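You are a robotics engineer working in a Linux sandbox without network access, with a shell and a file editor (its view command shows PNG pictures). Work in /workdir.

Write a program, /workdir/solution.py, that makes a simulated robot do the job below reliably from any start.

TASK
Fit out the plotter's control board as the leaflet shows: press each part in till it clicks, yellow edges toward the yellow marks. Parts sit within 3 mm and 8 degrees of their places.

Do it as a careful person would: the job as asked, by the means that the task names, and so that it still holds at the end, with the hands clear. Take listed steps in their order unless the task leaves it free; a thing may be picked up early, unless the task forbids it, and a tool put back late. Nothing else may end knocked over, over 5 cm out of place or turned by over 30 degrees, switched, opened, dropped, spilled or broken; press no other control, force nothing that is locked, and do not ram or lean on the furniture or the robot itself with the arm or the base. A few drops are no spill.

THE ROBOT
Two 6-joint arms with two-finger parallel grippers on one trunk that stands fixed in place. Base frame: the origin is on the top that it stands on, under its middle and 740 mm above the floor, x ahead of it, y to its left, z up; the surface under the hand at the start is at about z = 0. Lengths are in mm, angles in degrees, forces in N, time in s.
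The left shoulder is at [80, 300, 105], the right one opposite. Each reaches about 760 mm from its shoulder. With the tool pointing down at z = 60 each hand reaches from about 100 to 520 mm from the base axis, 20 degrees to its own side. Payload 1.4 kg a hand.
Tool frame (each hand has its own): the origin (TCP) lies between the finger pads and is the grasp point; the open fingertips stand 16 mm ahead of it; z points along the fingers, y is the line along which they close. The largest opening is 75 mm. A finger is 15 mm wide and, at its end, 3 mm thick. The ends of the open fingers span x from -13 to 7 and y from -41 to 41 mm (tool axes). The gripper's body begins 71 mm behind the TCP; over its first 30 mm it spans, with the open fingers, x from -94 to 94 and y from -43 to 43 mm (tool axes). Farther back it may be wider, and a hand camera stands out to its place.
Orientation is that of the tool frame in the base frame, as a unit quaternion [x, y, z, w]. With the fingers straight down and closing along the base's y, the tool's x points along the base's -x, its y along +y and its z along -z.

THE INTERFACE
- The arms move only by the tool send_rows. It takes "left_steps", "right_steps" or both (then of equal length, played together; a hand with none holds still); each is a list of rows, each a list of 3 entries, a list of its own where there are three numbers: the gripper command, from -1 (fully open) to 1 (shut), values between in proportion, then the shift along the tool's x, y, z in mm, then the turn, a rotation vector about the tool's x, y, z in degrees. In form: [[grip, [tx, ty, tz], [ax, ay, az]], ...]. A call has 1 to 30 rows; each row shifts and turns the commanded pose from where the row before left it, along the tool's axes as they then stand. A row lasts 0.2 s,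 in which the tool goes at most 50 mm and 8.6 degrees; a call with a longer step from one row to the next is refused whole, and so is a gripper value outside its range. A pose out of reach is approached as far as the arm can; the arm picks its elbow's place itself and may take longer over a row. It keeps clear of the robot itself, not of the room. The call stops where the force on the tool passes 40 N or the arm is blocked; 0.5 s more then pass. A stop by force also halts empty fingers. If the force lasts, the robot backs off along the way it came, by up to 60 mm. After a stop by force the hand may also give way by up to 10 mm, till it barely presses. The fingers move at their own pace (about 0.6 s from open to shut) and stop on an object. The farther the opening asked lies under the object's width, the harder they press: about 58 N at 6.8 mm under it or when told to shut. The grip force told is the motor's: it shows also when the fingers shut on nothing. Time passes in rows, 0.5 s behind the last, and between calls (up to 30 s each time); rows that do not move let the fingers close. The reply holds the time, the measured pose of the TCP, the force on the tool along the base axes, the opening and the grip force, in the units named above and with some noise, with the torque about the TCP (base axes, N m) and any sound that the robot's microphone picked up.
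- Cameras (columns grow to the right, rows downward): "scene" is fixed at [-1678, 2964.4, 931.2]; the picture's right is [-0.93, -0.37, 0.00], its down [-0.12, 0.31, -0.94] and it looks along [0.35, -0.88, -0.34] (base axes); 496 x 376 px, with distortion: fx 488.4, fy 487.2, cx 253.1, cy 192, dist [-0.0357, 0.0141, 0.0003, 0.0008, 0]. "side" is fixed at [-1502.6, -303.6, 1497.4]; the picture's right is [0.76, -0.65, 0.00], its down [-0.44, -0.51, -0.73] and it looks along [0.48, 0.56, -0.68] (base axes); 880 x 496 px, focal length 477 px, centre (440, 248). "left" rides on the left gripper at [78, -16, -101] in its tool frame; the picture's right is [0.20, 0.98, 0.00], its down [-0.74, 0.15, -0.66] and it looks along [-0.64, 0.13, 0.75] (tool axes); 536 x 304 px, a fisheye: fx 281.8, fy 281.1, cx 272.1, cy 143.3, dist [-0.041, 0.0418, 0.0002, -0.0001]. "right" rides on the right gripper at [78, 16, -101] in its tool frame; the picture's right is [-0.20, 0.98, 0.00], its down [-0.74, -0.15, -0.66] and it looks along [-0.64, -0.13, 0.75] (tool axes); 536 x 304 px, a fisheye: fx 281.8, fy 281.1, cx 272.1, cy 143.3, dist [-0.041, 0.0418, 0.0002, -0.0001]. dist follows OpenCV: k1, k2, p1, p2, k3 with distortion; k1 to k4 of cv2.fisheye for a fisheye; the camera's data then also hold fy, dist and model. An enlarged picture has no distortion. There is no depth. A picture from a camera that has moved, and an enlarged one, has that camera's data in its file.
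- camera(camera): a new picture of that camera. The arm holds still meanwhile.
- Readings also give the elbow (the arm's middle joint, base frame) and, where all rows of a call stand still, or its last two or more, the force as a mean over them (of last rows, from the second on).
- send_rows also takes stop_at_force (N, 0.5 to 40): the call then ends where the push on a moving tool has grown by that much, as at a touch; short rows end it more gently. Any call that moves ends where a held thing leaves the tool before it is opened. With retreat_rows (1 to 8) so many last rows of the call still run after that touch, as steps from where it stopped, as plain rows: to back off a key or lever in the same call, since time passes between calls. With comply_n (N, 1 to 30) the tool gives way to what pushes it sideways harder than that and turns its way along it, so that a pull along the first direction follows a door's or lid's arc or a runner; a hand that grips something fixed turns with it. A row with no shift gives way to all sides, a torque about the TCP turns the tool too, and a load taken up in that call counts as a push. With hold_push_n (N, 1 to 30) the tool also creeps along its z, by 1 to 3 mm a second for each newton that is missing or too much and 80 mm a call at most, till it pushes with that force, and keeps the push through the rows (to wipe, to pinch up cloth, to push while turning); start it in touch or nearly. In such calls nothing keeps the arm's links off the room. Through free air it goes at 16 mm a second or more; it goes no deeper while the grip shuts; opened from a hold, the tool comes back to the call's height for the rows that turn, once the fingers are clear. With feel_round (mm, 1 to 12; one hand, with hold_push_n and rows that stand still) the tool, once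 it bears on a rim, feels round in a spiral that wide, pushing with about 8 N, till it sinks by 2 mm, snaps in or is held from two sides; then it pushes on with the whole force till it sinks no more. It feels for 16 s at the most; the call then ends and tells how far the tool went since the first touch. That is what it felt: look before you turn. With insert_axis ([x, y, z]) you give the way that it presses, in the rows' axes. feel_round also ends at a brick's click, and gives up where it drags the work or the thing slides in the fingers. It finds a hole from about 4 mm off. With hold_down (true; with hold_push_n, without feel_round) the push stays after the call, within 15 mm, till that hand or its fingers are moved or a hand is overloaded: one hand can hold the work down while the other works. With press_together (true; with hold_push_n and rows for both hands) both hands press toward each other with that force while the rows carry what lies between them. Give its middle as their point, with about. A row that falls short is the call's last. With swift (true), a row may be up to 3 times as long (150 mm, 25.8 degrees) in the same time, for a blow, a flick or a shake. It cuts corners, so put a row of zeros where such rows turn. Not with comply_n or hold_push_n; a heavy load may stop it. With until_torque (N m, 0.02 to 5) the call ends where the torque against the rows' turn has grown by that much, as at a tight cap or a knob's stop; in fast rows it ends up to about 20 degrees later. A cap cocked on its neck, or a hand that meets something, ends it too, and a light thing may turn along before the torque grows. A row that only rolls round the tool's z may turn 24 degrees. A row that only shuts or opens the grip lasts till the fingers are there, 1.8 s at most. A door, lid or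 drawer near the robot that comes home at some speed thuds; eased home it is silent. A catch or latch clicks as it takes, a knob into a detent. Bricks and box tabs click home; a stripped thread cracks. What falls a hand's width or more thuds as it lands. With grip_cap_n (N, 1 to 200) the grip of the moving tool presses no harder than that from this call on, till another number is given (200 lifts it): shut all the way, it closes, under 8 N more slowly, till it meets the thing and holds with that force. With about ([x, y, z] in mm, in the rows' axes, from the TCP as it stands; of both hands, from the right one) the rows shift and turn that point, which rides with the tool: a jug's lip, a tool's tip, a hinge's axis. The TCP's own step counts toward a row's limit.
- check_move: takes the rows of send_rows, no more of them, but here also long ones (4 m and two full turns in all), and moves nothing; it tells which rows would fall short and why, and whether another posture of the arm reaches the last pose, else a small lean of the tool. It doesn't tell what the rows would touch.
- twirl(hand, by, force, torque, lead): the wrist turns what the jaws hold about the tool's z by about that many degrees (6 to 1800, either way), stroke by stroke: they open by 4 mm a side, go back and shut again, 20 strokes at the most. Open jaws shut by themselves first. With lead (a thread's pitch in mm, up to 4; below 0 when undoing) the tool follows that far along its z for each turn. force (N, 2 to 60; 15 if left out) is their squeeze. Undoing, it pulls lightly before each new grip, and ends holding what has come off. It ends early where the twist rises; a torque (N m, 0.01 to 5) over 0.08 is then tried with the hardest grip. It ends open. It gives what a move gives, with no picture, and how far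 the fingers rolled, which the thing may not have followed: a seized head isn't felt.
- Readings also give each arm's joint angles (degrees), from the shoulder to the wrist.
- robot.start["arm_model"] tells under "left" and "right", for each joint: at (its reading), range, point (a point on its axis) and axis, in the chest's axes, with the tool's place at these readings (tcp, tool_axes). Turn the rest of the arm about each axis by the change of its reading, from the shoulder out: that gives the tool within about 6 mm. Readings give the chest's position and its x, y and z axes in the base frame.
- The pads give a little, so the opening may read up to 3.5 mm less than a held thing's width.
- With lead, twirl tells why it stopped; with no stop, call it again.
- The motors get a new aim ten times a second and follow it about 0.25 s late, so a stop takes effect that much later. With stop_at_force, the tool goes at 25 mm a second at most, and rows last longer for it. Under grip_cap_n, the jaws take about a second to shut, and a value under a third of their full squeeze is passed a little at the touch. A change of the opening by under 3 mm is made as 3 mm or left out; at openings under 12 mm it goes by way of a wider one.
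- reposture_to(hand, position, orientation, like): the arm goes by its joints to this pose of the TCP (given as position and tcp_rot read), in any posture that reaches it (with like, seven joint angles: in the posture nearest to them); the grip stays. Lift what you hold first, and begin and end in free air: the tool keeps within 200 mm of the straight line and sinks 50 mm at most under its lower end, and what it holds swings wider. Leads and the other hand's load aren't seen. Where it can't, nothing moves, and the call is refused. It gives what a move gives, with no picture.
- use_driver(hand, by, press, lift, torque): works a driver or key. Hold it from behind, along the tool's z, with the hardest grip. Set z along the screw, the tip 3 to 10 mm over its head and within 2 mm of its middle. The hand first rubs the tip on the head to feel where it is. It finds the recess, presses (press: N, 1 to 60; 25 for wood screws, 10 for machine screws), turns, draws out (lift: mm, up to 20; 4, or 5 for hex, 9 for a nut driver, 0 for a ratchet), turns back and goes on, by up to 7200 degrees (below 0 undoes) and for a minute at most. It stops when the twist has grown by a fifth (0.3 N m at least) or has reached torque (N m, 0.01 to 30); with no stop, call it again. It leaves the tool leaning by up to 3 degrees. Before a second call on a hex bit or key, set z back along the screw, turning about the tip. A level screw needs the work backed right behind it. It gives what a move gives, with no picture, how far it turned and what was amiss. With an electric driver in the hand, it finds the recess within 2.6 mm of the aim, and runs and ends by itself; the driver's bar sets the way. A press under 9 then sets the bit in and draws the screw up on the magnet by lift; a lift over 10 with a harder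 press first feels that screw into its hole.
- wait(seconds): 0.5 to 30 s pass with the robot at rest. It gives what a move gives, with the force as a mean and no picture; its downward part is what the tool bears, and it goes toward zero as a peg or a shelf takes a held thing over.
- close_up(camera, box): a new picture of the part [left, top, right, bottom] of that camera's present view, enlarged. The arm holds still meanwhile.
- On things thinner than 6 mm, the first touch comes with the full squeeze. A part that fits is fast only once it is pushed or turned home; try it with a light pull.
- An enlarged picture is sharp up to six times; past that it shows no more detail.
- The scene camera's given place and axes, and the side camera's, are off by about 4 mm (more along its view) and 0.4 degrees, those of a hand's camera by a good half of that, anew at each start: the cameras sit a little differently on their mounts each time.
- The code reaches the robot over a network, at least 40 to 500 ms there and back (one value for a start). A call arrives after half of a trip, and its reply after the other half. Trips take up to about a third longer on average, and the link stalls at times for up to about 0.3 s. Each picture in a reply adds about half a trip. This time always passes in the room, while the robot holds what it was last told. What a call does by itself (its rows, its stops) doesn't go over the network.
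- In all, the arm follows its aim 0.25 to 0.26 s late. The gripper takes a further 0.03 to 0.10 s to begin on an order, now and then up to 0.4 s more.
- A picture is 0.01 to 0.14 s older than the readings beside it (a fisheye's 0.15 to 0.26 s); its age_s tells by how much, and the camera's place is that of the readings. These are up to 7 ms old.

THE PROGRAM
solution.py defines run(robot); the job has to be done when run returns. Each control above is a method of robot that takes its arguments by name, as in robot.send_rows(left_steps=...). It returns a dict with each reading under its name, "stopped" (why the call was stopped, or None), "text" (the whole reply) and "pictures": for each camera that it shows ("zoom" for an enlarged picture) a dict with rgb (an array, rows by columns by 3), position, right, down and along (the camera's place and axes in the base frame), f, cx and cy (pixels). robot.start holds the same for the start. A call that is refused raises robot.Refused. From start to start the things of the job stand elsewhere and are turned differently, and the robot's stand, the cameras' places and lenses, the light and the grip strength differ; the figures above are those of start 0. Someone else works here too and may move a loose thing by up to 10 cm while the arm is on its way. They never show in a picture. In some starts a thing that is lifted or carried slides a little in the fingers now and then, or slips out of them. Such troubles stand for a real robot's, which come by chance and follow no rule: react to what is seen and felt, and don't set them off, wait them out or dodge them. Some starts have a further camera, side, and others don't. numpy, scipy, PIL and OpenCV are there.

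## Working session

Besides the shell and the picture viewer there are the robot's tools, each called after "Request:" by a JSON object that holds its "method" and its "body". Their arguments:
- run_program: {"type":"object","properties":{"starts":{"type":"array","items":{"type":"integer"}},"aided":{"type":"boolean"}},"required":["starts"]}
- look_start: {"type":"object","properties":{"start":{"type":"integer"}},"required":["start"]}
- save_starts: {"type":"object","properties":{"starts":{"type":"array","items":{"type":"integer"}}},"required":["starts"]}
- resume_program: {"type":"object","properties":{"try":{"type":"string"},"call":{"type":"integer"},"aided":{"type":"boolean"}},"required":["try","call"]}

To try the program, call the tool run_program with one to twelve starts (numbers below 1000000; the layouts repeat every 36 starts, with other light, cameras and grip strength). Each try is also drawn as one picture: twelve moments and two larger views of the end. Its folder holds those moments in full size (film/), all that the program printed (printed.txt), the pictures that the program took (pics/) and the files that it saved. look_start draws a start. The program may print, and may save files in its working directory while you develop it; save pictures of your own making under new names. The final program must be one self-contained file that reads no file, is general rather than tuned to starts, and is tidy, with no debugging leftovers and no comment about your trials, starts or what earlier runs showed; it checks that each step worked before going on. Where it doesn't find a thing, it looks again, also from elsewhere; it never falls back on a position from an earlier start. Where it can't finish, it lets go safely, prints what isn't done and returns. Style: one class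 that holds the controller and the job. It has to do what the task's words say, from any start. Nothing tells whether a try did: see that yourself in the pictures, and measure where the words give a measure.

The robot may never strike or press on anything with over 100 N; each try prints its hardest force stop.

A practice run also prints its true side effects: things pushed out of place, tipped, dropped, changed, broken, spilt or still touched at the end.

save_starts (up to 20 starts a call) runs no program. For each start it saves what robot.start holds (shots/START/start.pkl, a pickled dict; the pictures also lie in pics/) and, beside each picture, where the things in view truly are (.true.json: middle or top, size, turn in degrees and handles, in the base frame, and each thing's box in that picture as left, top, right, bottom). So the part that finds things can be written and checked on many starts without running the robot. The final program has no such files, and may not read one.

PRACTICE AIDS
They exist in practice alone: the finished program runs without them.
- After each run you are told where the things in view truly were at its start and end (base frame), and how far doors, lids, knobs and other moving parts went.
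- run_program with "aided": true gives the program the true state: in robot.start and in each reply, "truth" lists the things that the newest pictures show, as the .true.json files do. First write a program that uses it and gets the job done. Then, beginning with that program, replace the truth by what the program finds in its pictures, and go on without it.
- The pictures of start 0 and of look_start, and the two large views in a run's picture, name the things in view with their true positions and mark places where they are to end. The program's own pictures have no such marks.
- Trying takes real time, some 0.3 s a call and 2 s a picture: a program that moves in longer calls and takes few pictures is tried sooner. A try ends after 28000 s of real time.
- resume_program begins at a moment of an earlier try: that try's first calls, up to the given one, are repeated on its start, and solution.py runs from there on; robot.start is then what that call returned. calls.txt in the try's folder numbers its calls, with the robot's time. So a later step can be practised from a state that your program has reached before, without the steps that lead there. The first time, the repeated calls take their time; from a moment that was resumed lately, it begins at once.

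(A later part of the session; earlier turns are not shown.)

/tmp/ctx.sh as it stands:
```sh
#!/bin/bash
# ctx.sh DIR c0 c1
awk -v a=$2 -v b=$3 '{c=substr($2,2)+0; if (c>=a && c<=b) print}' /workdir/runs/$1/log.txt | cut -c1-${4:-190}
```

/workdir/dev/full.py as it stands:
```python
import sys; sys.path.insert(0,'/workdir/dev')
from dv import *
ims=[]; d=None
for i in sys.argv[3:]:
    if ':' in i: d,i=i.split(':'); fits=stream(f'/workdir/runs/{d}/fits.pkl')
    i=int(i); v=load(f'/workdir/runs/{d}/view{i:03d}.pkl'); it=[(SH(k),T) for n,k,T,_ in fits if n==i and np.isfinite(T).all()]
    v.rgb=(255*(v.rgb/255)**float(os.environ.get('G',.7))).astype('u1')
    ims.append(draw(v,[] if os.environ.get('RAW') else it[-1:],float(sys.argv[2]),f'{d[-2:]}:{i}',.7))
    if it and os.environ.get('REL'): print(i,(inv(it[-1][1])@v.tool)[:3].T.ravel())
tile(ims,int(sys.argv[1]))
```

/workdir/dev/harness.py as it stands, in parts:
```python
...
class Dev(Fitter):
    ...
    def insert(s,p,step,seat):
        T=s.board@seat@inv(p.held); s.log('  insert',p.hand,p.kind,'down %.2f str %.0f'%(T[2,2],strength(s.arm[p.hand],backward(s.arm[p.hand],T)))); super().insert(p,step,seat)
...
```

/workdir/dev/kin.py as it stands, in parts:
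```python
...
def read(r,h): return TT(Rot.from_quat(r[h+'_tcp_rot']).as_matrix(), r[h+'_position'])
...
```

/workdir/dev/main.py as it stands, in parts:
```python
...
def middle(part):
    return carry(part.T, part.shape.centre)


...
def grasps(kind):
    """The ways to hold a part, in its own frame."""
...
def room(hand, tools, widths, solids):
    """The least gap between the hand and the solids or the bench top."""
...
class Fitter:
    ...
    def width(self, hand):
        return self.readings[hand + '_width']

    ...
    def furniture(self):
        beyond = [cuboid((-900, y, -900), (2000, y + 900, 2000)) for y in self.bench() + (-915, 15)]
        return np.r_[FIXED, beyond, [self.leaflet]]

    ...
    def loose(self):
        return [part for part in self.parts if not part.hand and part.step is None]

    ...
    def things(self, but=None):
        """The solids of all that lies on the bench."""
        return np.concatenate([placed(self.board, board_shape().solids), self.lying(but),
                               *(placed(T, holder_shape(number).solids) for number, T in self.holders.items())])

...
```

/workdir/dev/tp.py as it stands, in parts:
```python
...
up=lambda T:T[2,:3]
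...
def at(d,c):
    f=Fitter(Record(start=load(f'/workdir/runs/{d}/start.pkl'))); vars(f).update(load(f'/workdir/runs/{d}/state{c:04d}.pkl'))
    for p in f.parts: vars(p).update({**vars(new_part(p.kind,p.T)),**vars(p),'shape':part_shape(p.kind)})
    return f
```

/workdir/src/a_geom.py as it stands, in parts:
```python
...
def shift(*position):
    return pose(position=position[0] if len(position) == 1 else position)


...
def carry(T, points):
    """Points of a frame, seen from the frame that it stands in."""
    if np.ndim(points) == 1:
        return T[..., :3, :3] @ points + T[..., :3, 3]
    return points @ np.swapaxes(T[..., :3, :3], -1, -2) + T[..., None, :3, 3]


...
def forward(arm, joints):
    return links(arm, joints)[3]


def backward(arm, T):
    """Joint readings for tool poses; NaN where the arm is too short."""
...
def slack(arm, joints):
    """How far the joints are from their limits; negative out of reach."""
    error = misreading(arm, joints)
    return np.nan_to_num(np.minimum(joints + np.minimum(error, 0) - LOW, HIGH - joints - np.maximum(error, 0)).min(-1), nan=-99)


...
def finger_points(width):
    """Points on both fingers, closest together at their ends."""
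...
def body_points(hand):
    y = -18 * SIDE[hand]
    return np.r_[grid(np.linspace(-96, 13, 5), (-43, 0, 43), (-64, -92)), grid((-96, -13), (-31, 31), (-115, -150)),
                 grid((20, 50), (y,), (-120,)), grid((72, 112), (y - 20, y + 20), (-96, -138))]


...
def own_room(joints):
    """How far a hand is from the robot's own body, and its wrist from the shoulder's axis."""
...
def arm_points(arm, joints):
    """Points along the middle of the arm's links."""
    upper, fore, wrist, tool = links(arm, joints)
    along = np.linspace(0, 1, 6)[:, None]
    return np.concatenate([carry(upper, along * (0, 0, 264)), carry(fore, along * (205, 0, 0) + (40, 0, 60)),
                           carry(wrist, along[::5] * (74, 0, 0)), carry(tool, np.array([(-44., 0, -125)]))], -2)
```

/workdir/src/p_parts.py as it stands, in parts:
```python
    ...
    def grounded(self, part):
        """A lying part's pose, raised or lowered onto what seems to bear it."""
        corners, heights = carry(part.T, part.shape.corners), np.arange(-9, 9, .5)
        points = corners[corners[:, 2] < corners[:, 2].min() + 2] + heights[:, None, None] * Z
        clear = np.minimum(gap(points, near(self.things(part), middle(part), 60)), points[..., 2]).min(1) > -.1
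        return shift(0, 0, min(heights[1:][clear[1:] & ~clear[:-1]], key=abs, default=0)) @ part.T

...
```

```bash
cd /workdir; for s in 1 3 5 7; do echo == $s; grep -n "knob" -A1 runs/041_start$s/log.txt | grep -v "STEP\|insert\|^--\|searched\|shove\|out of reach\|inspect" | grep "knob\|track" | cut -c1-175 | head -14; done
```

```text
== 1
6:[85 c43 v19] examine [ 491. -129.   12.] ['knob'] best 1.11 knob [ 491 -129    9] up[-0. -0.  1.] low 0.5 y0.0 | d[11  0  0] tilt 0 yaw 80.0
19:[154 c70 v32]   study ok knob [ 490 -129   10] up[-0.2  0.9 -0.3] low -3.8 y1.0 | d[10  0  1] tilt 0 yaw 80.0
605:[5402 c1801 v315]   take right knob [ 490 -129   10] up[-0.2  0.9 -0.3] low -3.8 y1.0 | d[10  0  1] tilt 0 yaw 80.0 w 19.0 cost 159 down -0.97
606-[5409 c1804 v316]     track fit 0.77 col 0.87 yel 0 sh 1.00 n146 [ 0.  0.  0. -0. -0. -0.]
610:[5417 c1808 v318] examine [ 494. -129.   12.] ['knob'] best 1.09 knob [ 491 -128   10] up[ 0. -0.  1.] low 1.4 y0.0 | d[11  1  1] tilt 0 yaw 80.0
611:[5421 c1810 v319]   study ok knob [ 492 -128   10] up[0. 0. 1.] low 0.7 y1.0 | d[12  1  1] tilt 0 yaw 80.0
614:[5421 c1810 v319]   take right knob [ 492 -128   10] up[0. 0. 1.] low 0.7 y1.0 | d[12  1  1] tilt 0 yaw 80.0 w 19.0 cost 16 down -0.96
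615-[5431 c1813 v320]     track fit 0.78 col 0.93 yel 0 sh 1.00 n147 [-0.1 -3.  -0.8  0.4  0.3  0. ]
== 3
5:[77 c42 v18] examine [464. 132.  12.] ['knob'] best 1.18 knob [464 133   8] up[-0. -0.  1.] low -0.8 y0.0 | d[ 2  4 -1] tilt 0 yaw 111.0
16:[137 c70 v31]   study ok knob [463 133  10] up[-0.1 -0.8 -0.6] low -3.6 y1.0 | d[1 4 1] tilt 0 yaw 111.0
691:[4562 c1967 v384]   take left knob [463 133  10] up[-0.1 -0.8 -0.6] low -3.6 y1.0 | d[1 4 1] tilt 0 yaw 111.0 w 19.0 cost 103 down -0.94
692-[4572 c1970 v385]     track fit 0.81 col 0.93 yel 0 sh 0.99 n139 [ 0.  0.  0.  0. -0.  0.]
696:[4581 c1974 v387] examine [467. 132.  12.] ['knob'] best 1.12 knob [466 136  10] up[-0. -0.  1.] low 1.3 y0.0 | d[4 7 1] tilt 0 yaw 111.0
697:[4585 c1976 v388]   study ok knob [466 134  -1] up[-0.2 -1.  -0.1] low -13.2 y1.0 | d[  4   5 -10] tilt 0 yaw 111.0
== 5
3:[63 c39 v16] examine [ 488. -414.   12.] ['knob'] best 1.11 knob [ 491 -412    8] up[-0.  0.  1.] low -1.1 y0.0 | d[ 0  1 -1] tilt 0 yaw 157.0
4:[67 c41 v17]   study ok knob [ 492 -412    9] up[ 0.1 -0.9 -0.5] low -4.6 y1.0 | d[1 1 0] tilt 0 yaw 157.0
623:[6640 c1709 v285]   take right knob [ 492 -412    9] up[ 0.1 -0.9 -0.5] low -4.6 y1.0 | d[1 1 0] tilt 0 yaw 157.0 w 19.0 cost 238 down -0.96
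624-[6649 c1712 v286]     track fit 0.76 col 0.90 yel 0 sh 1.00 n147 [ 0.  0.  0.  0.  0. -0.]
628:[6656 c1716 v288] examine [ 491. -414.   12.] ['knob'] best 1.10 knob [ 486 -416   13] up[0.  0.2 1. ] low 2.5 y0.0 | d[-5 -3  4] tilt 0 yaw 157.0
629:[6662 c1718 v289]   study ok knob [ 491 -415    8] up[-0. -0.  1.] low -0.7 y1.0 | d[ 0 -2 -1] tilt 0 yaw 157.0
632:[6662 c1718 v289]   take right knob [ 491 -415    8] up[-0. -0.  1.] low -0.7 y1.0 | d[ 0 -2 -1] tilt 0 yaw 157.0 w 19.0 cost 16 down -0.96
633-[6672 c1721 v290]     track fit 0.76 col 0.92 yel 0 sh 1.00 n146 [-1.6 -0.  -0.8 -0.8 -0.4 -0.2]
== 7
7:[87 c45 v20] examine [ 419. -177.   12.] ['knob'] best 1.15 knob [ 421 -176    8] up[-0.1  0.2  1. ] low -3.2 y0.0 | d[11  4 -1] tilt 0 yaw -57.0
9:[102 c49 v22]   study ok knob [ 424 -175    3] up[ 0.2 -0.8 -0.5] low -11.4 y1.0 | d[14  5 -6] tilt 0 yaw -57.0
408:[3002 c1074 v222]   take right knob [ 424 -175    3] up[ 0.2 -0.8 -0.5] low -11.4 y1.0 | d[14  5 -6] tilt 0 yaw -57.0 w 19.0 cost 164 down -0.96
409-[3019 c1079 v223]     track fit 0.69 col 0.85 yel 0 sh 1.00 n146 [0. 0. 0. 0. 0. 0.]
413:[3029 c1083 v225] examine [ 425. -177.   12.] ['knob'] best 1.09 knob [ 419 -175    9] up[-0. -0.  1.] low 0.0 y0.0 | d[9 5 0] tilt 0 yaw -57.0
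414:[3034 c1085 v226]   study ok knob [ 419 -178   14] up[ 0.1  0.9 -0.4] low 0.8 y1.0 | d[9 2 5] tilt 0 yaw -57.0
417:[3034 c1085 v226]   take right knob [ 419 -178   14] up[ 0.1  0.9 -0.4] low 0.8 y1.0 | d[9 2 5] tilt 0 yaw -57.0 w 19.0 cost 141 down -0.92
418-[3044 c1088 v227]     track fit 0.71 col 0.73 yel 0 sh 1.00 n146 [ 0.  0.  0.  0. -0.  0.]
422:[3056 c1092 v229] examine [ 32. -48.  12.] ['knob'] best 0.30 NONE d[-378  132    3] tilt 0 yaw -57.0
423:[3062 c1094 v230] examine [ 419. -180.   12.] ['knob'] best 1.05 knob [ 421 -176   10] up[-0.  0.  1.] low 1.2 y0.0 | d[11  4  1] tilt 0 yaw -57.0
424:[3066 c1096 v231]   study ok knob [ 420 -179   14] up[ 0.2  0.9 -0.4] low -0.6 y1.0 | d[10  1  5] tilt 0 yaw -57.0
427:[3066 c1096 v231]   take right knob [ 420 -179   14] up[ 0.2  0.9 -0.4] low -0.6 y1.0 | d[10  1  5] tilt 0 yaw -57.0 w 19.0 cost 128 down -0.97
428-[3076 c1099 v232]     track fit 0.75 col 0.66 yel 0 sh 1.00 n145 [ 0.  0.  0.  0.  0. -0.]
432:[3085 c1103 v234] examine [ 419. -177.   12.] ['knob'] best 0.98 knob [ 421 -176    9] up[ 0. -0.  1.] low 0.3 y0.0 | d[11  4  0] tilt 0 yaw -57.0
```

```bash
cd /workdir; cat src/d_seeing.py
```

```text
# ---------------------------------------------------------------- colours and edges

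BENCH = np.array([100., 132, 156])


def bench_colour(pictures):
    """The usual colour of the blue bench top in some pictures of one camera."""
    rgb = np.concatenate([picture[::3, ::3].reshape(-1, 3) for picture in pictures]).astype(float)
    red, green, blue = rgb.T
    return np.median(rgb[(blue > 1.25 * red) & (green > 1.1 * red) & (blue > green) & (green > 70)], 0)


def tones(rgb):
    red, green, blue = np.moveaxis(rgb + 8, -1, 0)
    total = red + green + blue
    return np.stack([np.log(total / 3), (red - blue) / total, (2 * green - red - blue) / total], -1)


@lru_cache(None)
def colour_table():
    """For each colour and material, how far the colour speaks for that material (-1 to 1)."""
    tone = tones(grid(*[(np.arange(64) + .5) ** 2 / 64 ** 2 * 290] * 3))
    density = []
    for look in LOOKS.values():
        spread = np.zeros((3, 3))
        spread[np.tril_indices(3)] = look[4:]
        distance = (((tone - look[1:4]) @ np.linalg.inv(spread).T) ** 2).sum(1)
        density.append((1 + distance / 12) ** -7.5 / np.diag(spread).prod())
    density, common = np.array(density, 'f4').T, np.array([look[0] for look in LOOKS.values()], 'f4')
    others = (density @ common)[:, None] - density * common + .5
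    return np.c_[(density - others) / (density + others), np.zeros((len(tone), 3), 'f4')].T.copy()


def evidence(view, material, blur=0.):
    """A map of how far each pixel speaks for a material."""
    if 'colour' not in view.cache:
        level = np.minimum(np.sqrt(cv2.GaussianBlur(view.rgb * view.gain.astype('f4'), (0, 0), .7) / 290) * 64, 63).astype(int)
        view.cache['colour'] = level @ (4096, 64, 1)
    if (material, blur) not in view.cache:
        sharp = colour_table()[material][view.cache['colour']]
        view.cache[material, blur] = cv2.GaussianBlur(sharp, (0, 0), blur) if blur else sharp
    return view.cache[material, blur]


def contrast(view, blur):
    """The picture in channels whose steps count alike as edges."""
    if blur not in view.cache:
        mix = np.float32([[.4, .5, .1], [1.4, -1.4, 0], [.7, .7, -1.4]])
        view.cache[blur] = cv2.GaussianBlur(np.sqrt(view.rgb.astype('f4') + 6) @ mix.T, (0, 0), blur)
    return view.cache[blur]


def shows(view, points, border=3, margin=.7):
    """Which points lie in the picture with nothing of the robot or other known things before them."""
    local = carry(inv(view.eye), points)
    seen = (local[:, 2] > 20) & within(view.lens, pixels(view.lens, local), border)
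    seen[seen] = ~hidden(view.eye[:3, 3], points[seen], view.blockers, margin)
    return seen


def find_edges(view, points, tangents, reach):
    """For points on expected edges: the offset in pixels to the nearest clear edge, its weight,
    and how the offset changes as the point moves."""
    uv = project(view, points)
    along = unit(project(view, points + .1 * tangents) - uv)
    normal, step = along[:, ::-1] * (-1, 1), max(.7, reach / 8)
    offsets = np.arange(-14, 15) * step
    line, image = uv[:, None] + offsets[:, None] * normal[:, None], contrast(view, 1. if step < 1.5 else 2.)
    profile = sum(sample(image, line + s * (2 * step + 1) * along[:, None]) for s in (-1, 0, 1)) / 3
    slope = norm(profile[:, 2:] - profile[:, :-2]) / (2 * step) ** .5
    before, here, after = slope[:, :-2], slope[:, 1:-1], slope[:, 2:]
    offsets = offsets[2:-2] + step * np.clip((after - before) / (4 * here - 2 * after - 2 * before + 1e-6), -.5, .5)
    strength = ((here >= before) & (here > after)) * here ** 2 / (here ** 2 + .35 ** 2)
    best = np.arange(len(uv)), (strength * np.exp(-.5 * (offsets / reach) ** 2)).argmax(1)
    rate = ((project(view, points[:, None] + .1 * np.eye(3)) - uv[:, None]) * normal[:, None]).sum(2) / .1
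    return offsets[best], strength[best], rate


def seen_outline(shape, T, view):
    if hasattr(shape, 'lines'):
        return shape.lines
    return outline(shape, carry(inv(T), view.eye[:3, 3]), lambda points: shows(view, carry(T, points)))


def belief(T, shift_error, turn_error):
    """A pose with the inverse covariance of its error, as a nudge about the shape's centre."""
    return Record(T=T, weight=np.diag(np.r_[np.ones(3) * shift_error, np.ones(3) * turn_error] ** -2.), fit=0., count=0)


def loosened(known, shift_error, turn_error):
    spread = np.linalg.inv(known.weight) + np.linalg.inv(belief(known.T, shift_error, turn_error).weight)
    return Record(**{**vars(known), 'weight': np.linalg.inv(spread)})


def refine(shape, views, prior, start=None, reaches=(16, 10, 6, 4, 3, 2)):
    """Fits a shape's pose to the edges in some views. The result's fit is the share of edges that were found."""
    T = prior.T if start is None else start
    for reach in reaches:
        rows = []
        for view in views:
            lines = seen_outline(shape, T, view)
            if len(lines.index) > 5:
                points = carry(T, lines.point)
                offset, strength, rate = find_edges(view, points, lines.tangent @ T[:3, :3].T, reach)
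                turning = np.radians(np.cross(points - carry(T, shape.centre), rate))
                rows.append(np.c_[offset, strength, np.where(lines.inner == lines.outer, .4, 1), rate, turning])
        if not rows:
            return Record(T=T, weight=prior.weight, fit=0., count=0)
        rows = np.concatenate(rows)
        (offset, strength, trust), J = rows[:, :3].T, rows[:, 3:]
        drift, step = difference(prior.T, T, shape.centre), np.zeros(6)
        for _ in range(5):
            w = strength * trust / (1 + ((offset - J @ step) / (.4 * reach)) ** 2) ** 2 / reach ** 2
            weight = (J.T * w) @ J + prior.weight
            step = np.linalg.solve(weight, (J.T * w) @ offset + prior.weight @ drift)
        T = nudge(T, step, shape.centre)
    fit = np.average(strength * np.exp(-.5 * ((offset - J @ step) / np.maximum(1.5, .2 * norm(J[:, :3]))) ** 2), weights=trust)
    return Record(T=T, weight=weight, fit=float(fit), count=len(offset))


def edge_field(view, blur):
    """The edges at each pixel, as the cosine and sine of twice the angle across them."""
    if 'edges' not in view.cache:
        dx, dy = (cv2.Sobel(contrast(view, 1.), -1, *order) / 8 for order in ((1, 0), (0, 1)))
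        view.cache['edges'] = np.dstack([dx * dx - dy * dy, 2 * dx * dy]).reshape(*dx.shape[:2], 2, 3).sum(3)
        view.cache['edges'] /= (dx * dx + dy * dy).sum(2, keepdims=True) + .04
    return cv2.GaussianBlur(view.cache['edges'], (0, 0), blur)


def hunt(shape, view, prior, size=1500, keep=3):
    """Like refine, for a pose that may be so far off that the nearest edges are the wrong ones."""
    lines, random = seen_outline(shape, prior.T, view), np.random.default_rng(0)
    if len(lines.index) < 20:
        return refine(shape, [view], prior)
    pick = random.permutation(len(lines.index))[:220]
    points, tangents = carry(prior.T, lines.point[pick]), lines.tangent[pick] @ prior.T[:3, :3].T
    uv = project(view, points)
    rate = np.stack([project(view, carry(nudge(prior.T, .1 * step, shape.centre), lines.point[pick])) - uv for step in np.eye(6)]) / .1
    along = unit(project(view, points + .1 * tangents) - uv)
    trust = np.where(lines.inner == lines.outer, .4, 1)[pick]
    wanted = np.c_[along[:, 1] ** 2 - along[:, 0] ** 2, -2 * along.prod(1)] * (trust / trust.sum())[:, None]
    across = (rate * along[:, ::-1] * (-1, 1)).sum(2)
    metric = across @ across.T / len(pick)
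    steps = random.normal(size=(2 * size, 6)) @ np.linalg.cholesky(np.linalg.inv(prior.weight)).T
    for blur in (6, 5, 4, 3, 2.2, 1.5):
        field = sample(edge_field(view, blur), uv.astype('f4') + np.tensordot(steps.astype('f4'), rate.astype('f4'), 1))
        score = field.reshape(len(steps), -1) @ wanted.ravel() - .004 * (steps @ prior.weight * steps).sum(1)
        best = []
        for step in steps[np.argsort(-score)[:200]]:
            if len(best) < 10 and all((step - other) @ metric @ (step - other) > 20 for other in best):
                best.append(step)
        noise = random.normal(size=(size, 6)) @ np.linalg.cholesky(np.linalg.inv(8 * metric / blur ** 2 + prior.weight)).T
        steps = np.r_[best, np.array(best)[(len(best) * random.random(size) ** 1.5).astype(int)] + noise]
    return max((refine(shape, [view], prior, nudge(prior.T, step, shape.centre), (5, 3, 2, 2)) for step in best[:keep]),
               key=lambda found: found.fit)


def merged(shape, known, found, view):
    """Weighs a pose fitted in one view, whose distance is its weakest side, against what was known."""
    sight = np.r_[carry(found.T, shape.centre) - view.eye[:3, 3], 0, 0, 0]
    spread = np.linalg.inv(found.weight) + .01 ** 2 * np.outer(sight, sight) + np.diag(np.repeat([.15, .6], 3) ** 2)
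    weight = np.linalg.inv(spread) + known.weight
    step = np.linalg.solve(weight, known.weight @ difference(known.T, found.T, shape.centre))
    return nudge(found.T, step, shape.centre), weight


def swarm(points, materials, signs, views, T, spreads, random, about=np.zeros(3), size=1500, rounds=7):
    """Searches round T for the pose at which tinted points fall on their colours."""
    mean, spread, best = np.zeros(6), np.diag(np.square(spreads)), None
    for _ in range(rounds):
        steps = mean + random.normal(size=(size, 6)) @ np.linalg.cholesky(spread + 1e-6 * np.eye(6)).T
        poses = pose(position=carry(T, about) + steps[:, :3]) @ spin(steps[:, 3:]) @ pose(T[:3, :3]) @ shift(-about)
        score = np.zeros(size)
        for view in views:
            uv = pixels(view.lens, carry(inv(view.eye) @ poses, points).astype('f4'))
            seen = in_sight(view, uv)
            for material in np.unique(materials):
                pick = materials == material
                score += (sample(evidence(view, material, 1.5), uv[:, pick]) * seen[:, pick]) @ signs[pick]
        elite = steps[np.argsort(-score)[:size // 30]]
        if best is None or score.max() > best[0]:
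            best = score.max(), poses[score.argmax()]
        mean, spread = elite[:10].mean(0), 1.2 * np.cov(elite.T)
    return best[1], best[0] / np.abs(signs).sum()


def in_sight(view, uv):
    """1 at the pixels that lie in the picture and are not filled by the hand's own fingers, else 0."""
    if 'clear' not in view.cache:
        view.cache['clear'] = np.pad(np.ones(view.lens.size[::-1] - 2, 'f4'), 1)
        for a, s in itertools.product(range(len(FINGER) - 1), (1, -1)):
            corners = finger_corners(view.width, FINGER[a:a + 2]) * (1, s, 1)
            hull = cv2.convexHull(project(view, carry(view.tool, corners)).clip(-5000, 5000).astype('i4'))
            cv2.fillConvexPoly(view.cache['clear'], hull, 0)
    return sample(view.cache['clear'], uv)
```

```bash
cd /workdir; grep -n "relay" runs/041_start10/log.txt | cut -c1-175 | head -30;  /tmp/ctx.sh 041_start10 1398 1406
```

```text
3:[60 c37 v16] examine [ 131. -150.   12.] ['display', 'relay'] best 1.23 display [ 130 -165    9] up[ 0. -0.  1.] low 0.4 y1.0 | d[-1 -1  1] tilt 0 yaw -76.0
28:[181 c89 v42] examine [50.  0. 12.] ['relay'] best 0.55 NONE d[-271  278  -12] tilt 0 yaw 88.0
29:[181 c90 v43] examine [ 8. 45. 12.] ['relay'] best 0.00 NONE d[-313  323  -12] tilt 0 yaw 88.0
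30:[187 c92 v44] examine [308. 426.  12.] ['relay'] best 0.37 NONE d[-13 704 -12] tilt 0 yaw 88.0
44:[259 c126 v60] examine [47. 21. 12.] ['relay'] best 0.57 NONE d[-274  299  -12] tilt 0 yaw 88.0
45:[263 c128 v61] examine [ 86. 186.  12.] ['relay'] best 0.65 NONE d[-235  464  -12] tilt 0 yaw 88.0
47:[285 c134 v63] examine [506. 102.  12.] ['relay'] best 0.83 relay [520 112  13] up[-0.3  0.1 -0.9] low -6.1 y1.0 | d[199 390 -11] tilt 0 yaw 88.0
48:[302 c140 v66]   study ok relay [519 122  21] up[-0.3  0.8 -0.4] low 1.9 y2.5 | d[198 400  -3] tilt 0 yaw 88.0
567:[7686 c1400 v219] STEP 6 relay cpu 196 real 6289
568:[7686 c1400 v219]   take left relay [519 122  21] up[-0.3  0.8 -0.4] low 1.9 y2.5 | d[198 400  -3] tilt 0 yaw 88.0 w 15.6 cost 74 down -0.93
576:[7734 c1417 v225] examine [ 5. 48. 12.] ['relay'] best 0.75 NONE d[-316  326  -12] tilt 0 yaw 88.0
577:[7734 c1418 v226] examine [50.  6. 12.] ['relay'] best 0.79 NONE d[-271  284  -12] tilt 0 yaw 88.0
578:[7743 c1421 v227] examine [ 317. -306.   12.] ['relay'] best -0.07 NONE d[ -4 -28 -12] tilt 0 yaw 88.0
581:[7768 c1429 v230] examine [ 47. -15.  12.] ['relay'] best 0.70 NONE d[-274  263  -12] tilt 0 yaw 88.0
583:[7782 c1434 v232] examine [ 5. 48. 12.] ['relay'] best 0.63 NONE d[-316  326  -12] tilt 0 yaw 88.0
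584:[7791 c1437 v233] examine [44. 27. 12.] ['relay'] best 0.65 NONE d[-277  305  -12] tilt 0 yaw 88.0
585:[7801 c1440 v234] examine [50.  6. 12.] ['relay'] best 1.09 NONE d[-271  284  -12] tilt 0 yaw 88.0
587:[7816 c1445 v236] examine [26. 45. 12.] ['relay'] best 0.70 NONE d[-295  323  -12] tilt 0 yaw 88.0
588:[7827 c1450 v237] examine [ 317. -306.   12.] ['relay'] best 0.36 NONE d[ -4 -28 -12] tilt 0 yaw 88.0
590:[7836 c1455 v239] examine [ 47. -15.  12.] ['relay'] best 0.60 NONE d[-274  263  -12] tilt 0 yaw 88.0
591:[7841 c1457 v240] examine [389. 114.  30.] ['relay'] best 0.20 NONE d[ 68 392   6] tilt 0 yaw 88.0
592:[7846 c1459 v241] examine [404. 630.  12.] ['relay'] best 0.37 NONE d[ 83 908 -12] tilt 0 yaw 88.0
593:[7854 c1461 v242] examine [ 5. 48. 12.] ['relay'] best 0.91 relay [ 0 38 15] up[0.  0.6 0.8] low -2.6 y1.0 | d[-321  316   -9] tilt 0 yaw 88.0
594:[7867 c1467 v245]   study FAILED relay [ 0 38 15] up[0.  0.6 0.8] low -2.6 y1.0 | d[-321  316   -9] tilt 0 yaw 88.0
596:[7879 c1471 v247] examine [44. 27. 12.] ['relay'] best 0.58 NONE d[-277  305  -12] tilt 0 yaw 88.0
597:[7884 c1473 v248] examine [50.  6. 12.] ['relay'] best 0.57 NONE d[-271  284  -12] tilt 0 yaw 88.0
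598:[7891 c1475 v249] examine [26. 45. 12.] ['relay'] best 0.56 NONE d[-295  323  -12] tilt 0 yaw 88.0
604:[7917 c1488 v255] examine [  89. -189.   12.] ['relay'] best 0.39 NONE d[-232   89  -12] tilt 0 yaw 88.0
606:[7922 c1491 v256] searched; missing {'relay': 1} holders [1, 0]
607:[7922 c1491 v256] STEP 6 relay cpu 229 real 6475
[7686 c1400 v219]   confirm 5 True fit 0.87 col 0.24 yel 0 sh 0.99 n110 d[-1 -1  1] tilt 0 yaw 90.0
[7686 c1400 v219] STEP 6 relay cpu 196 real 6289
[7686 c1400 v219]   take left relay [519 122  21] up[-0.3  0.8 -0.4] low 1.9 y2.5 | d[198 400  -3] tilt 0 yaw 88.0 w 15.6 cost 74 down -0.93
[7700 c1405 v220]     track fit 0.39 col 0.30 yel -89 sh 1.00 n226 [ 0.  0.  0.  0. -0. -0.]
[7700 c1405 v220]   SETBACK Setback('the part is not where it was') ['fetch', 'take', 'track']
[7700 c1405 v220] search (array([518.7, 121.8,  20.8]),)
```

```bash
cd /workdir; grep -n "overlook" runs/041_start10/log.txt | cut -c1-70 | head -20 | tr '\n' ';'; python3 dev/full.py 3 0.7 041_start10:227 237 63 66 234 242
```

```text
24:[158 c80 v38] overlook right [ 327. -269.  341.];25:[168 c83 v39] overlook left [306. 505. 356.];31:[190 c94 v45] overlook left [359. 501. 240.];37:[219 c107 v51] overlook right [ 216. -424.  320.];41:[248 c120 v57] overlook left [275. 412. 263.];46:[270 c131 v62] overlook right [ 370. -159.  372.];107:[1561 c262 v75] overlook left [409.  95. 335.];108:[1565 c264 v76] overlook left [160.  82. 287.];416:[7026 c981 v133] overlook left [260. 197. 375.];417:[7030 c983 v134] overlook left [112.  86. 332.];418:[7035 c985 v135] overlook left [249. 261. 313.];419:[7045 c988 v136] overlook right [ 245. -180.  363.];572:[7705 c1407 v221] overlook left [497. 339. 315.];573:[7707 c1409 v222] overlook left [512. 186. 353.];574:[7718 c1412 v223] overlook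 right [322. -75. 290.];575:[7730 c1415 v224] overlook left [483. 268. 405.];579:[7753 c1424 v228] overlook left [403. 105. 384.];580:[7756 c1426 v229] overlook left [306.  90. 325.];582:[7777 c1432 v231] overlook left [481. 112. 385.];586:[7806 c1442 v235] overlook left [434. 182. 367.];
```

View /tmp/a.png

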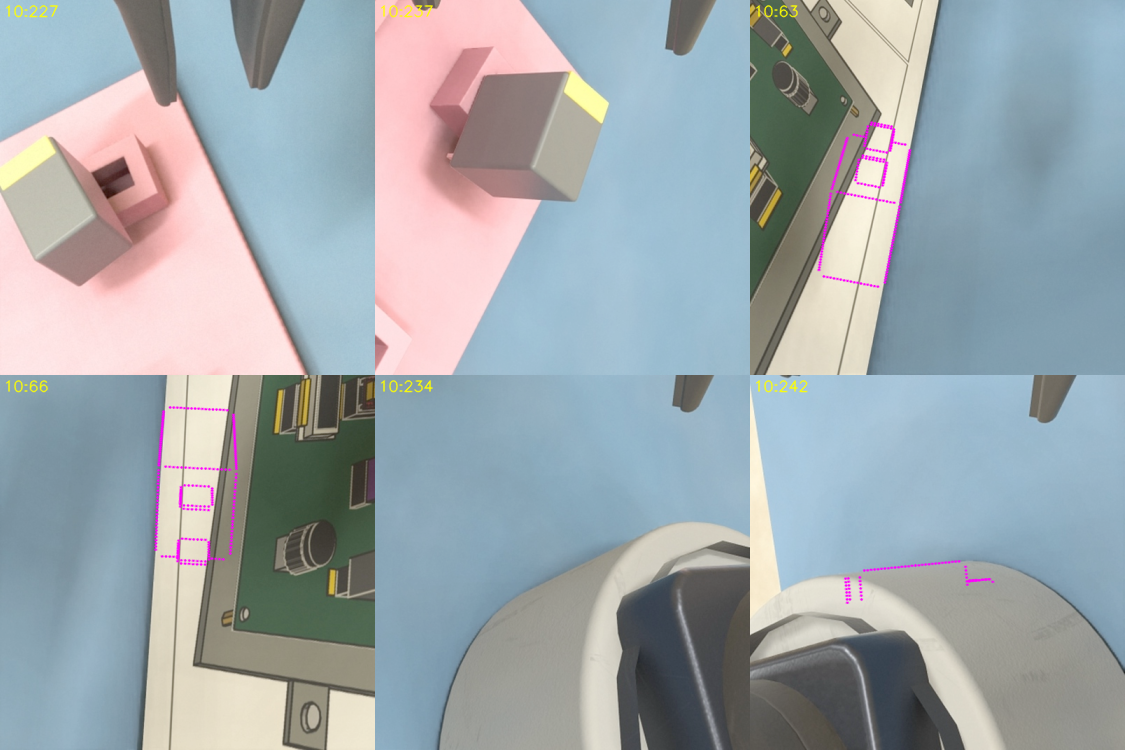

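```bash
cd /workdir; grep -n "stepper \[ *[0-9][0-9] " runs/041_start7/log.txt | cut -c1-150 | head -3; cat > /tmp/t3.py <<'E'
import sys; sys.path.insert(0,'/workdir/dev')
from tp import *
f=at('041_start7',584) if os.path.exists('/workdir/runs/041_start7/state0584.pkl') else at('041_start7',586)
p=[p for p in f.loose() if p.kind=='stepper'][0]; print(middle(p),up(p.T))
ways=grasps(p.kind); solids=f.things(p); T=f.grounded(p)
h='left'; arm=f.arm[h]; tools=T@ways.tool
k=np.nonzero((tools[:,2,2]<-.3)&(abs(tools[:,2,1])<.5))[0]
J=backward(arm,np.array([tools[k],shift(0,0,60)@tools[k]])); r=slack(arm,J).min(0); print(len(k),(r>1.5).sum())
k=k[r>1.5]; J=J[:,r>1.5]
sp=room(h,tools[k],ways.width[k]+5,solids); print((sp>.3).sum()); k=k[sp>.3]; J=J[:,sp>.3]
own=own_room(J).min(0); pts=np.r_[finger_points(30)[::7],body_points(h)]
g=[gap(carry(forward(arm,J),pts),FIXED[i:i+1]).min((0,2)) for i in range(5)]
limb=gap(arm_points(arm,J)[...,4:,:],f.furniture()).min((0,2))-40
tot=np.min([own,*g,limb],0)
for i in np.argsort(-tot)[:8]: print('down %.2f own %.0f'%(tools[k[i],2,2],own[i]),np.array(g)[:,i].round(),'limb %.0f'%limb[i],J[0,i].round())
E
python3 /tmp/t3.py; python3 - <<'E'
import cv2
a=cv2.imread('/workdir/start0/pics/000_side.png'); print(a.shape)
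import json; print(open('/workdir/start0/pics/000_side.json').read()[:300])
E
```

```text
22:[171 c77 v36] examine [23. 87. 12.] ['stepper'] best 1.07 stepper [31 86 15] up[-0.  0. -1.] low 2.0 y0.0 | d[8 3 2] tilt 180 yaw -148.0
23:[186 c81 v37]   study ok stepper [31 85 16] up[-0.  0. -1.] low 3.3 y1.9 | d[8 2 3] tilt 180 yaw -148.0
216:[2056 c581 v119]   shove stepper [31 85 16] up[-0.  0. -1.] low 3.3 y1.9 | d[8 2 3] tilt 180 yaw -148.0
[30.7 84.8 16. ] [-0.  0. -1.]
915 500
307
down -0.87 own -5 [ 18.  22. 303.  17. 248.] limb 12 [138. -20. 153.  38. 117. -98.]
down -0.87 own -6 [ 17.  23. 302.  17. 247.] limb 14 [138. -21. 153.  39. 116. -99.]
down -0.87 own -4 [ -6.  51. 279.  13. 224.] limb 51 [ 66. -18. 153.  38.  57. 102.]
down -0.87 own -4 [ -6.  51. 279.  12. 224.] limb 51 [ 66. -18. 153.  37.  57. 102.]
down -0.87 own -5 [ -6.  51. 279.  11. 224.] limb 50 [ 67. -18. 153.  37.  57. 102.]
down -0.87 own -6 [ 16.  23. 301.  16. 246.] limb 14 [138. -20. 153.  39. 116. -99.]
down -0.87 own -5 [ -7.  52. 278.  15. 223.] limb 52 [ 67. -19. 153.  38.  57. 103.]
down -0.87 own -7 [ 16.  24. 301.  16. 246.] limb 14 [137. -20. 153.  38. 116. -99.]
(496, 880, 3)
{"position": [-1502.6, -303.6, 1497.4], "right": [0.7562, -0.6543, 0.0], "down": [-0.444, -0.5132, -0.7345], "along": [0.4806, 0.5555, -0.6786], "f": 476.9, "cx": 440.0, "cy": 248.0, "age_s": 0.031}
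```

View /workdir/runs/041_start7/film.png

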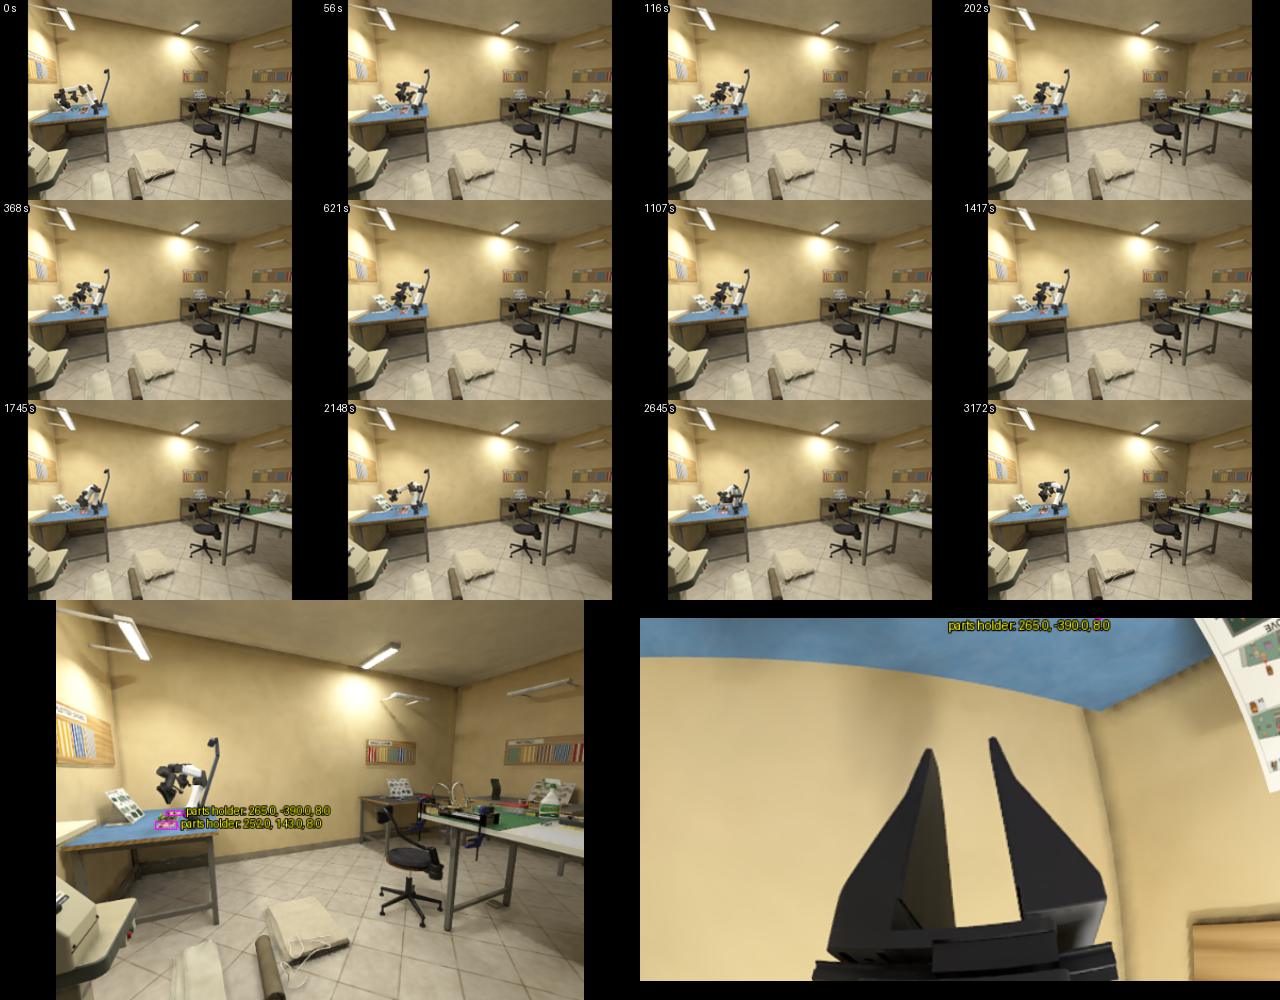

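```bash
cd /workdir; wc -l src/*.py; free -m; nproc
```

```text
   289 src/a_geom.py
   100 src/b_shape.py
     6 src/build.py
    37 src/c_view.py
   195 src/d_seeing.py
   155 src/e_things.py
   211 src/g_search.py
   112 src/h_grasp.py
    84 src/i_jam.py
   232 src/m_arm.py
   120 src/n_look.py
   190 src/o_survey.py
   290 src/p_parts.py
   100 src/p_stuck.py
   239 src/q_fit.py
     2 src/z_run.py
  2362 total
               total        used        free      shared  buff/cache   available
Mem:            3984         372        3179          13         684        3612
Swap:              0           0           0
2
```

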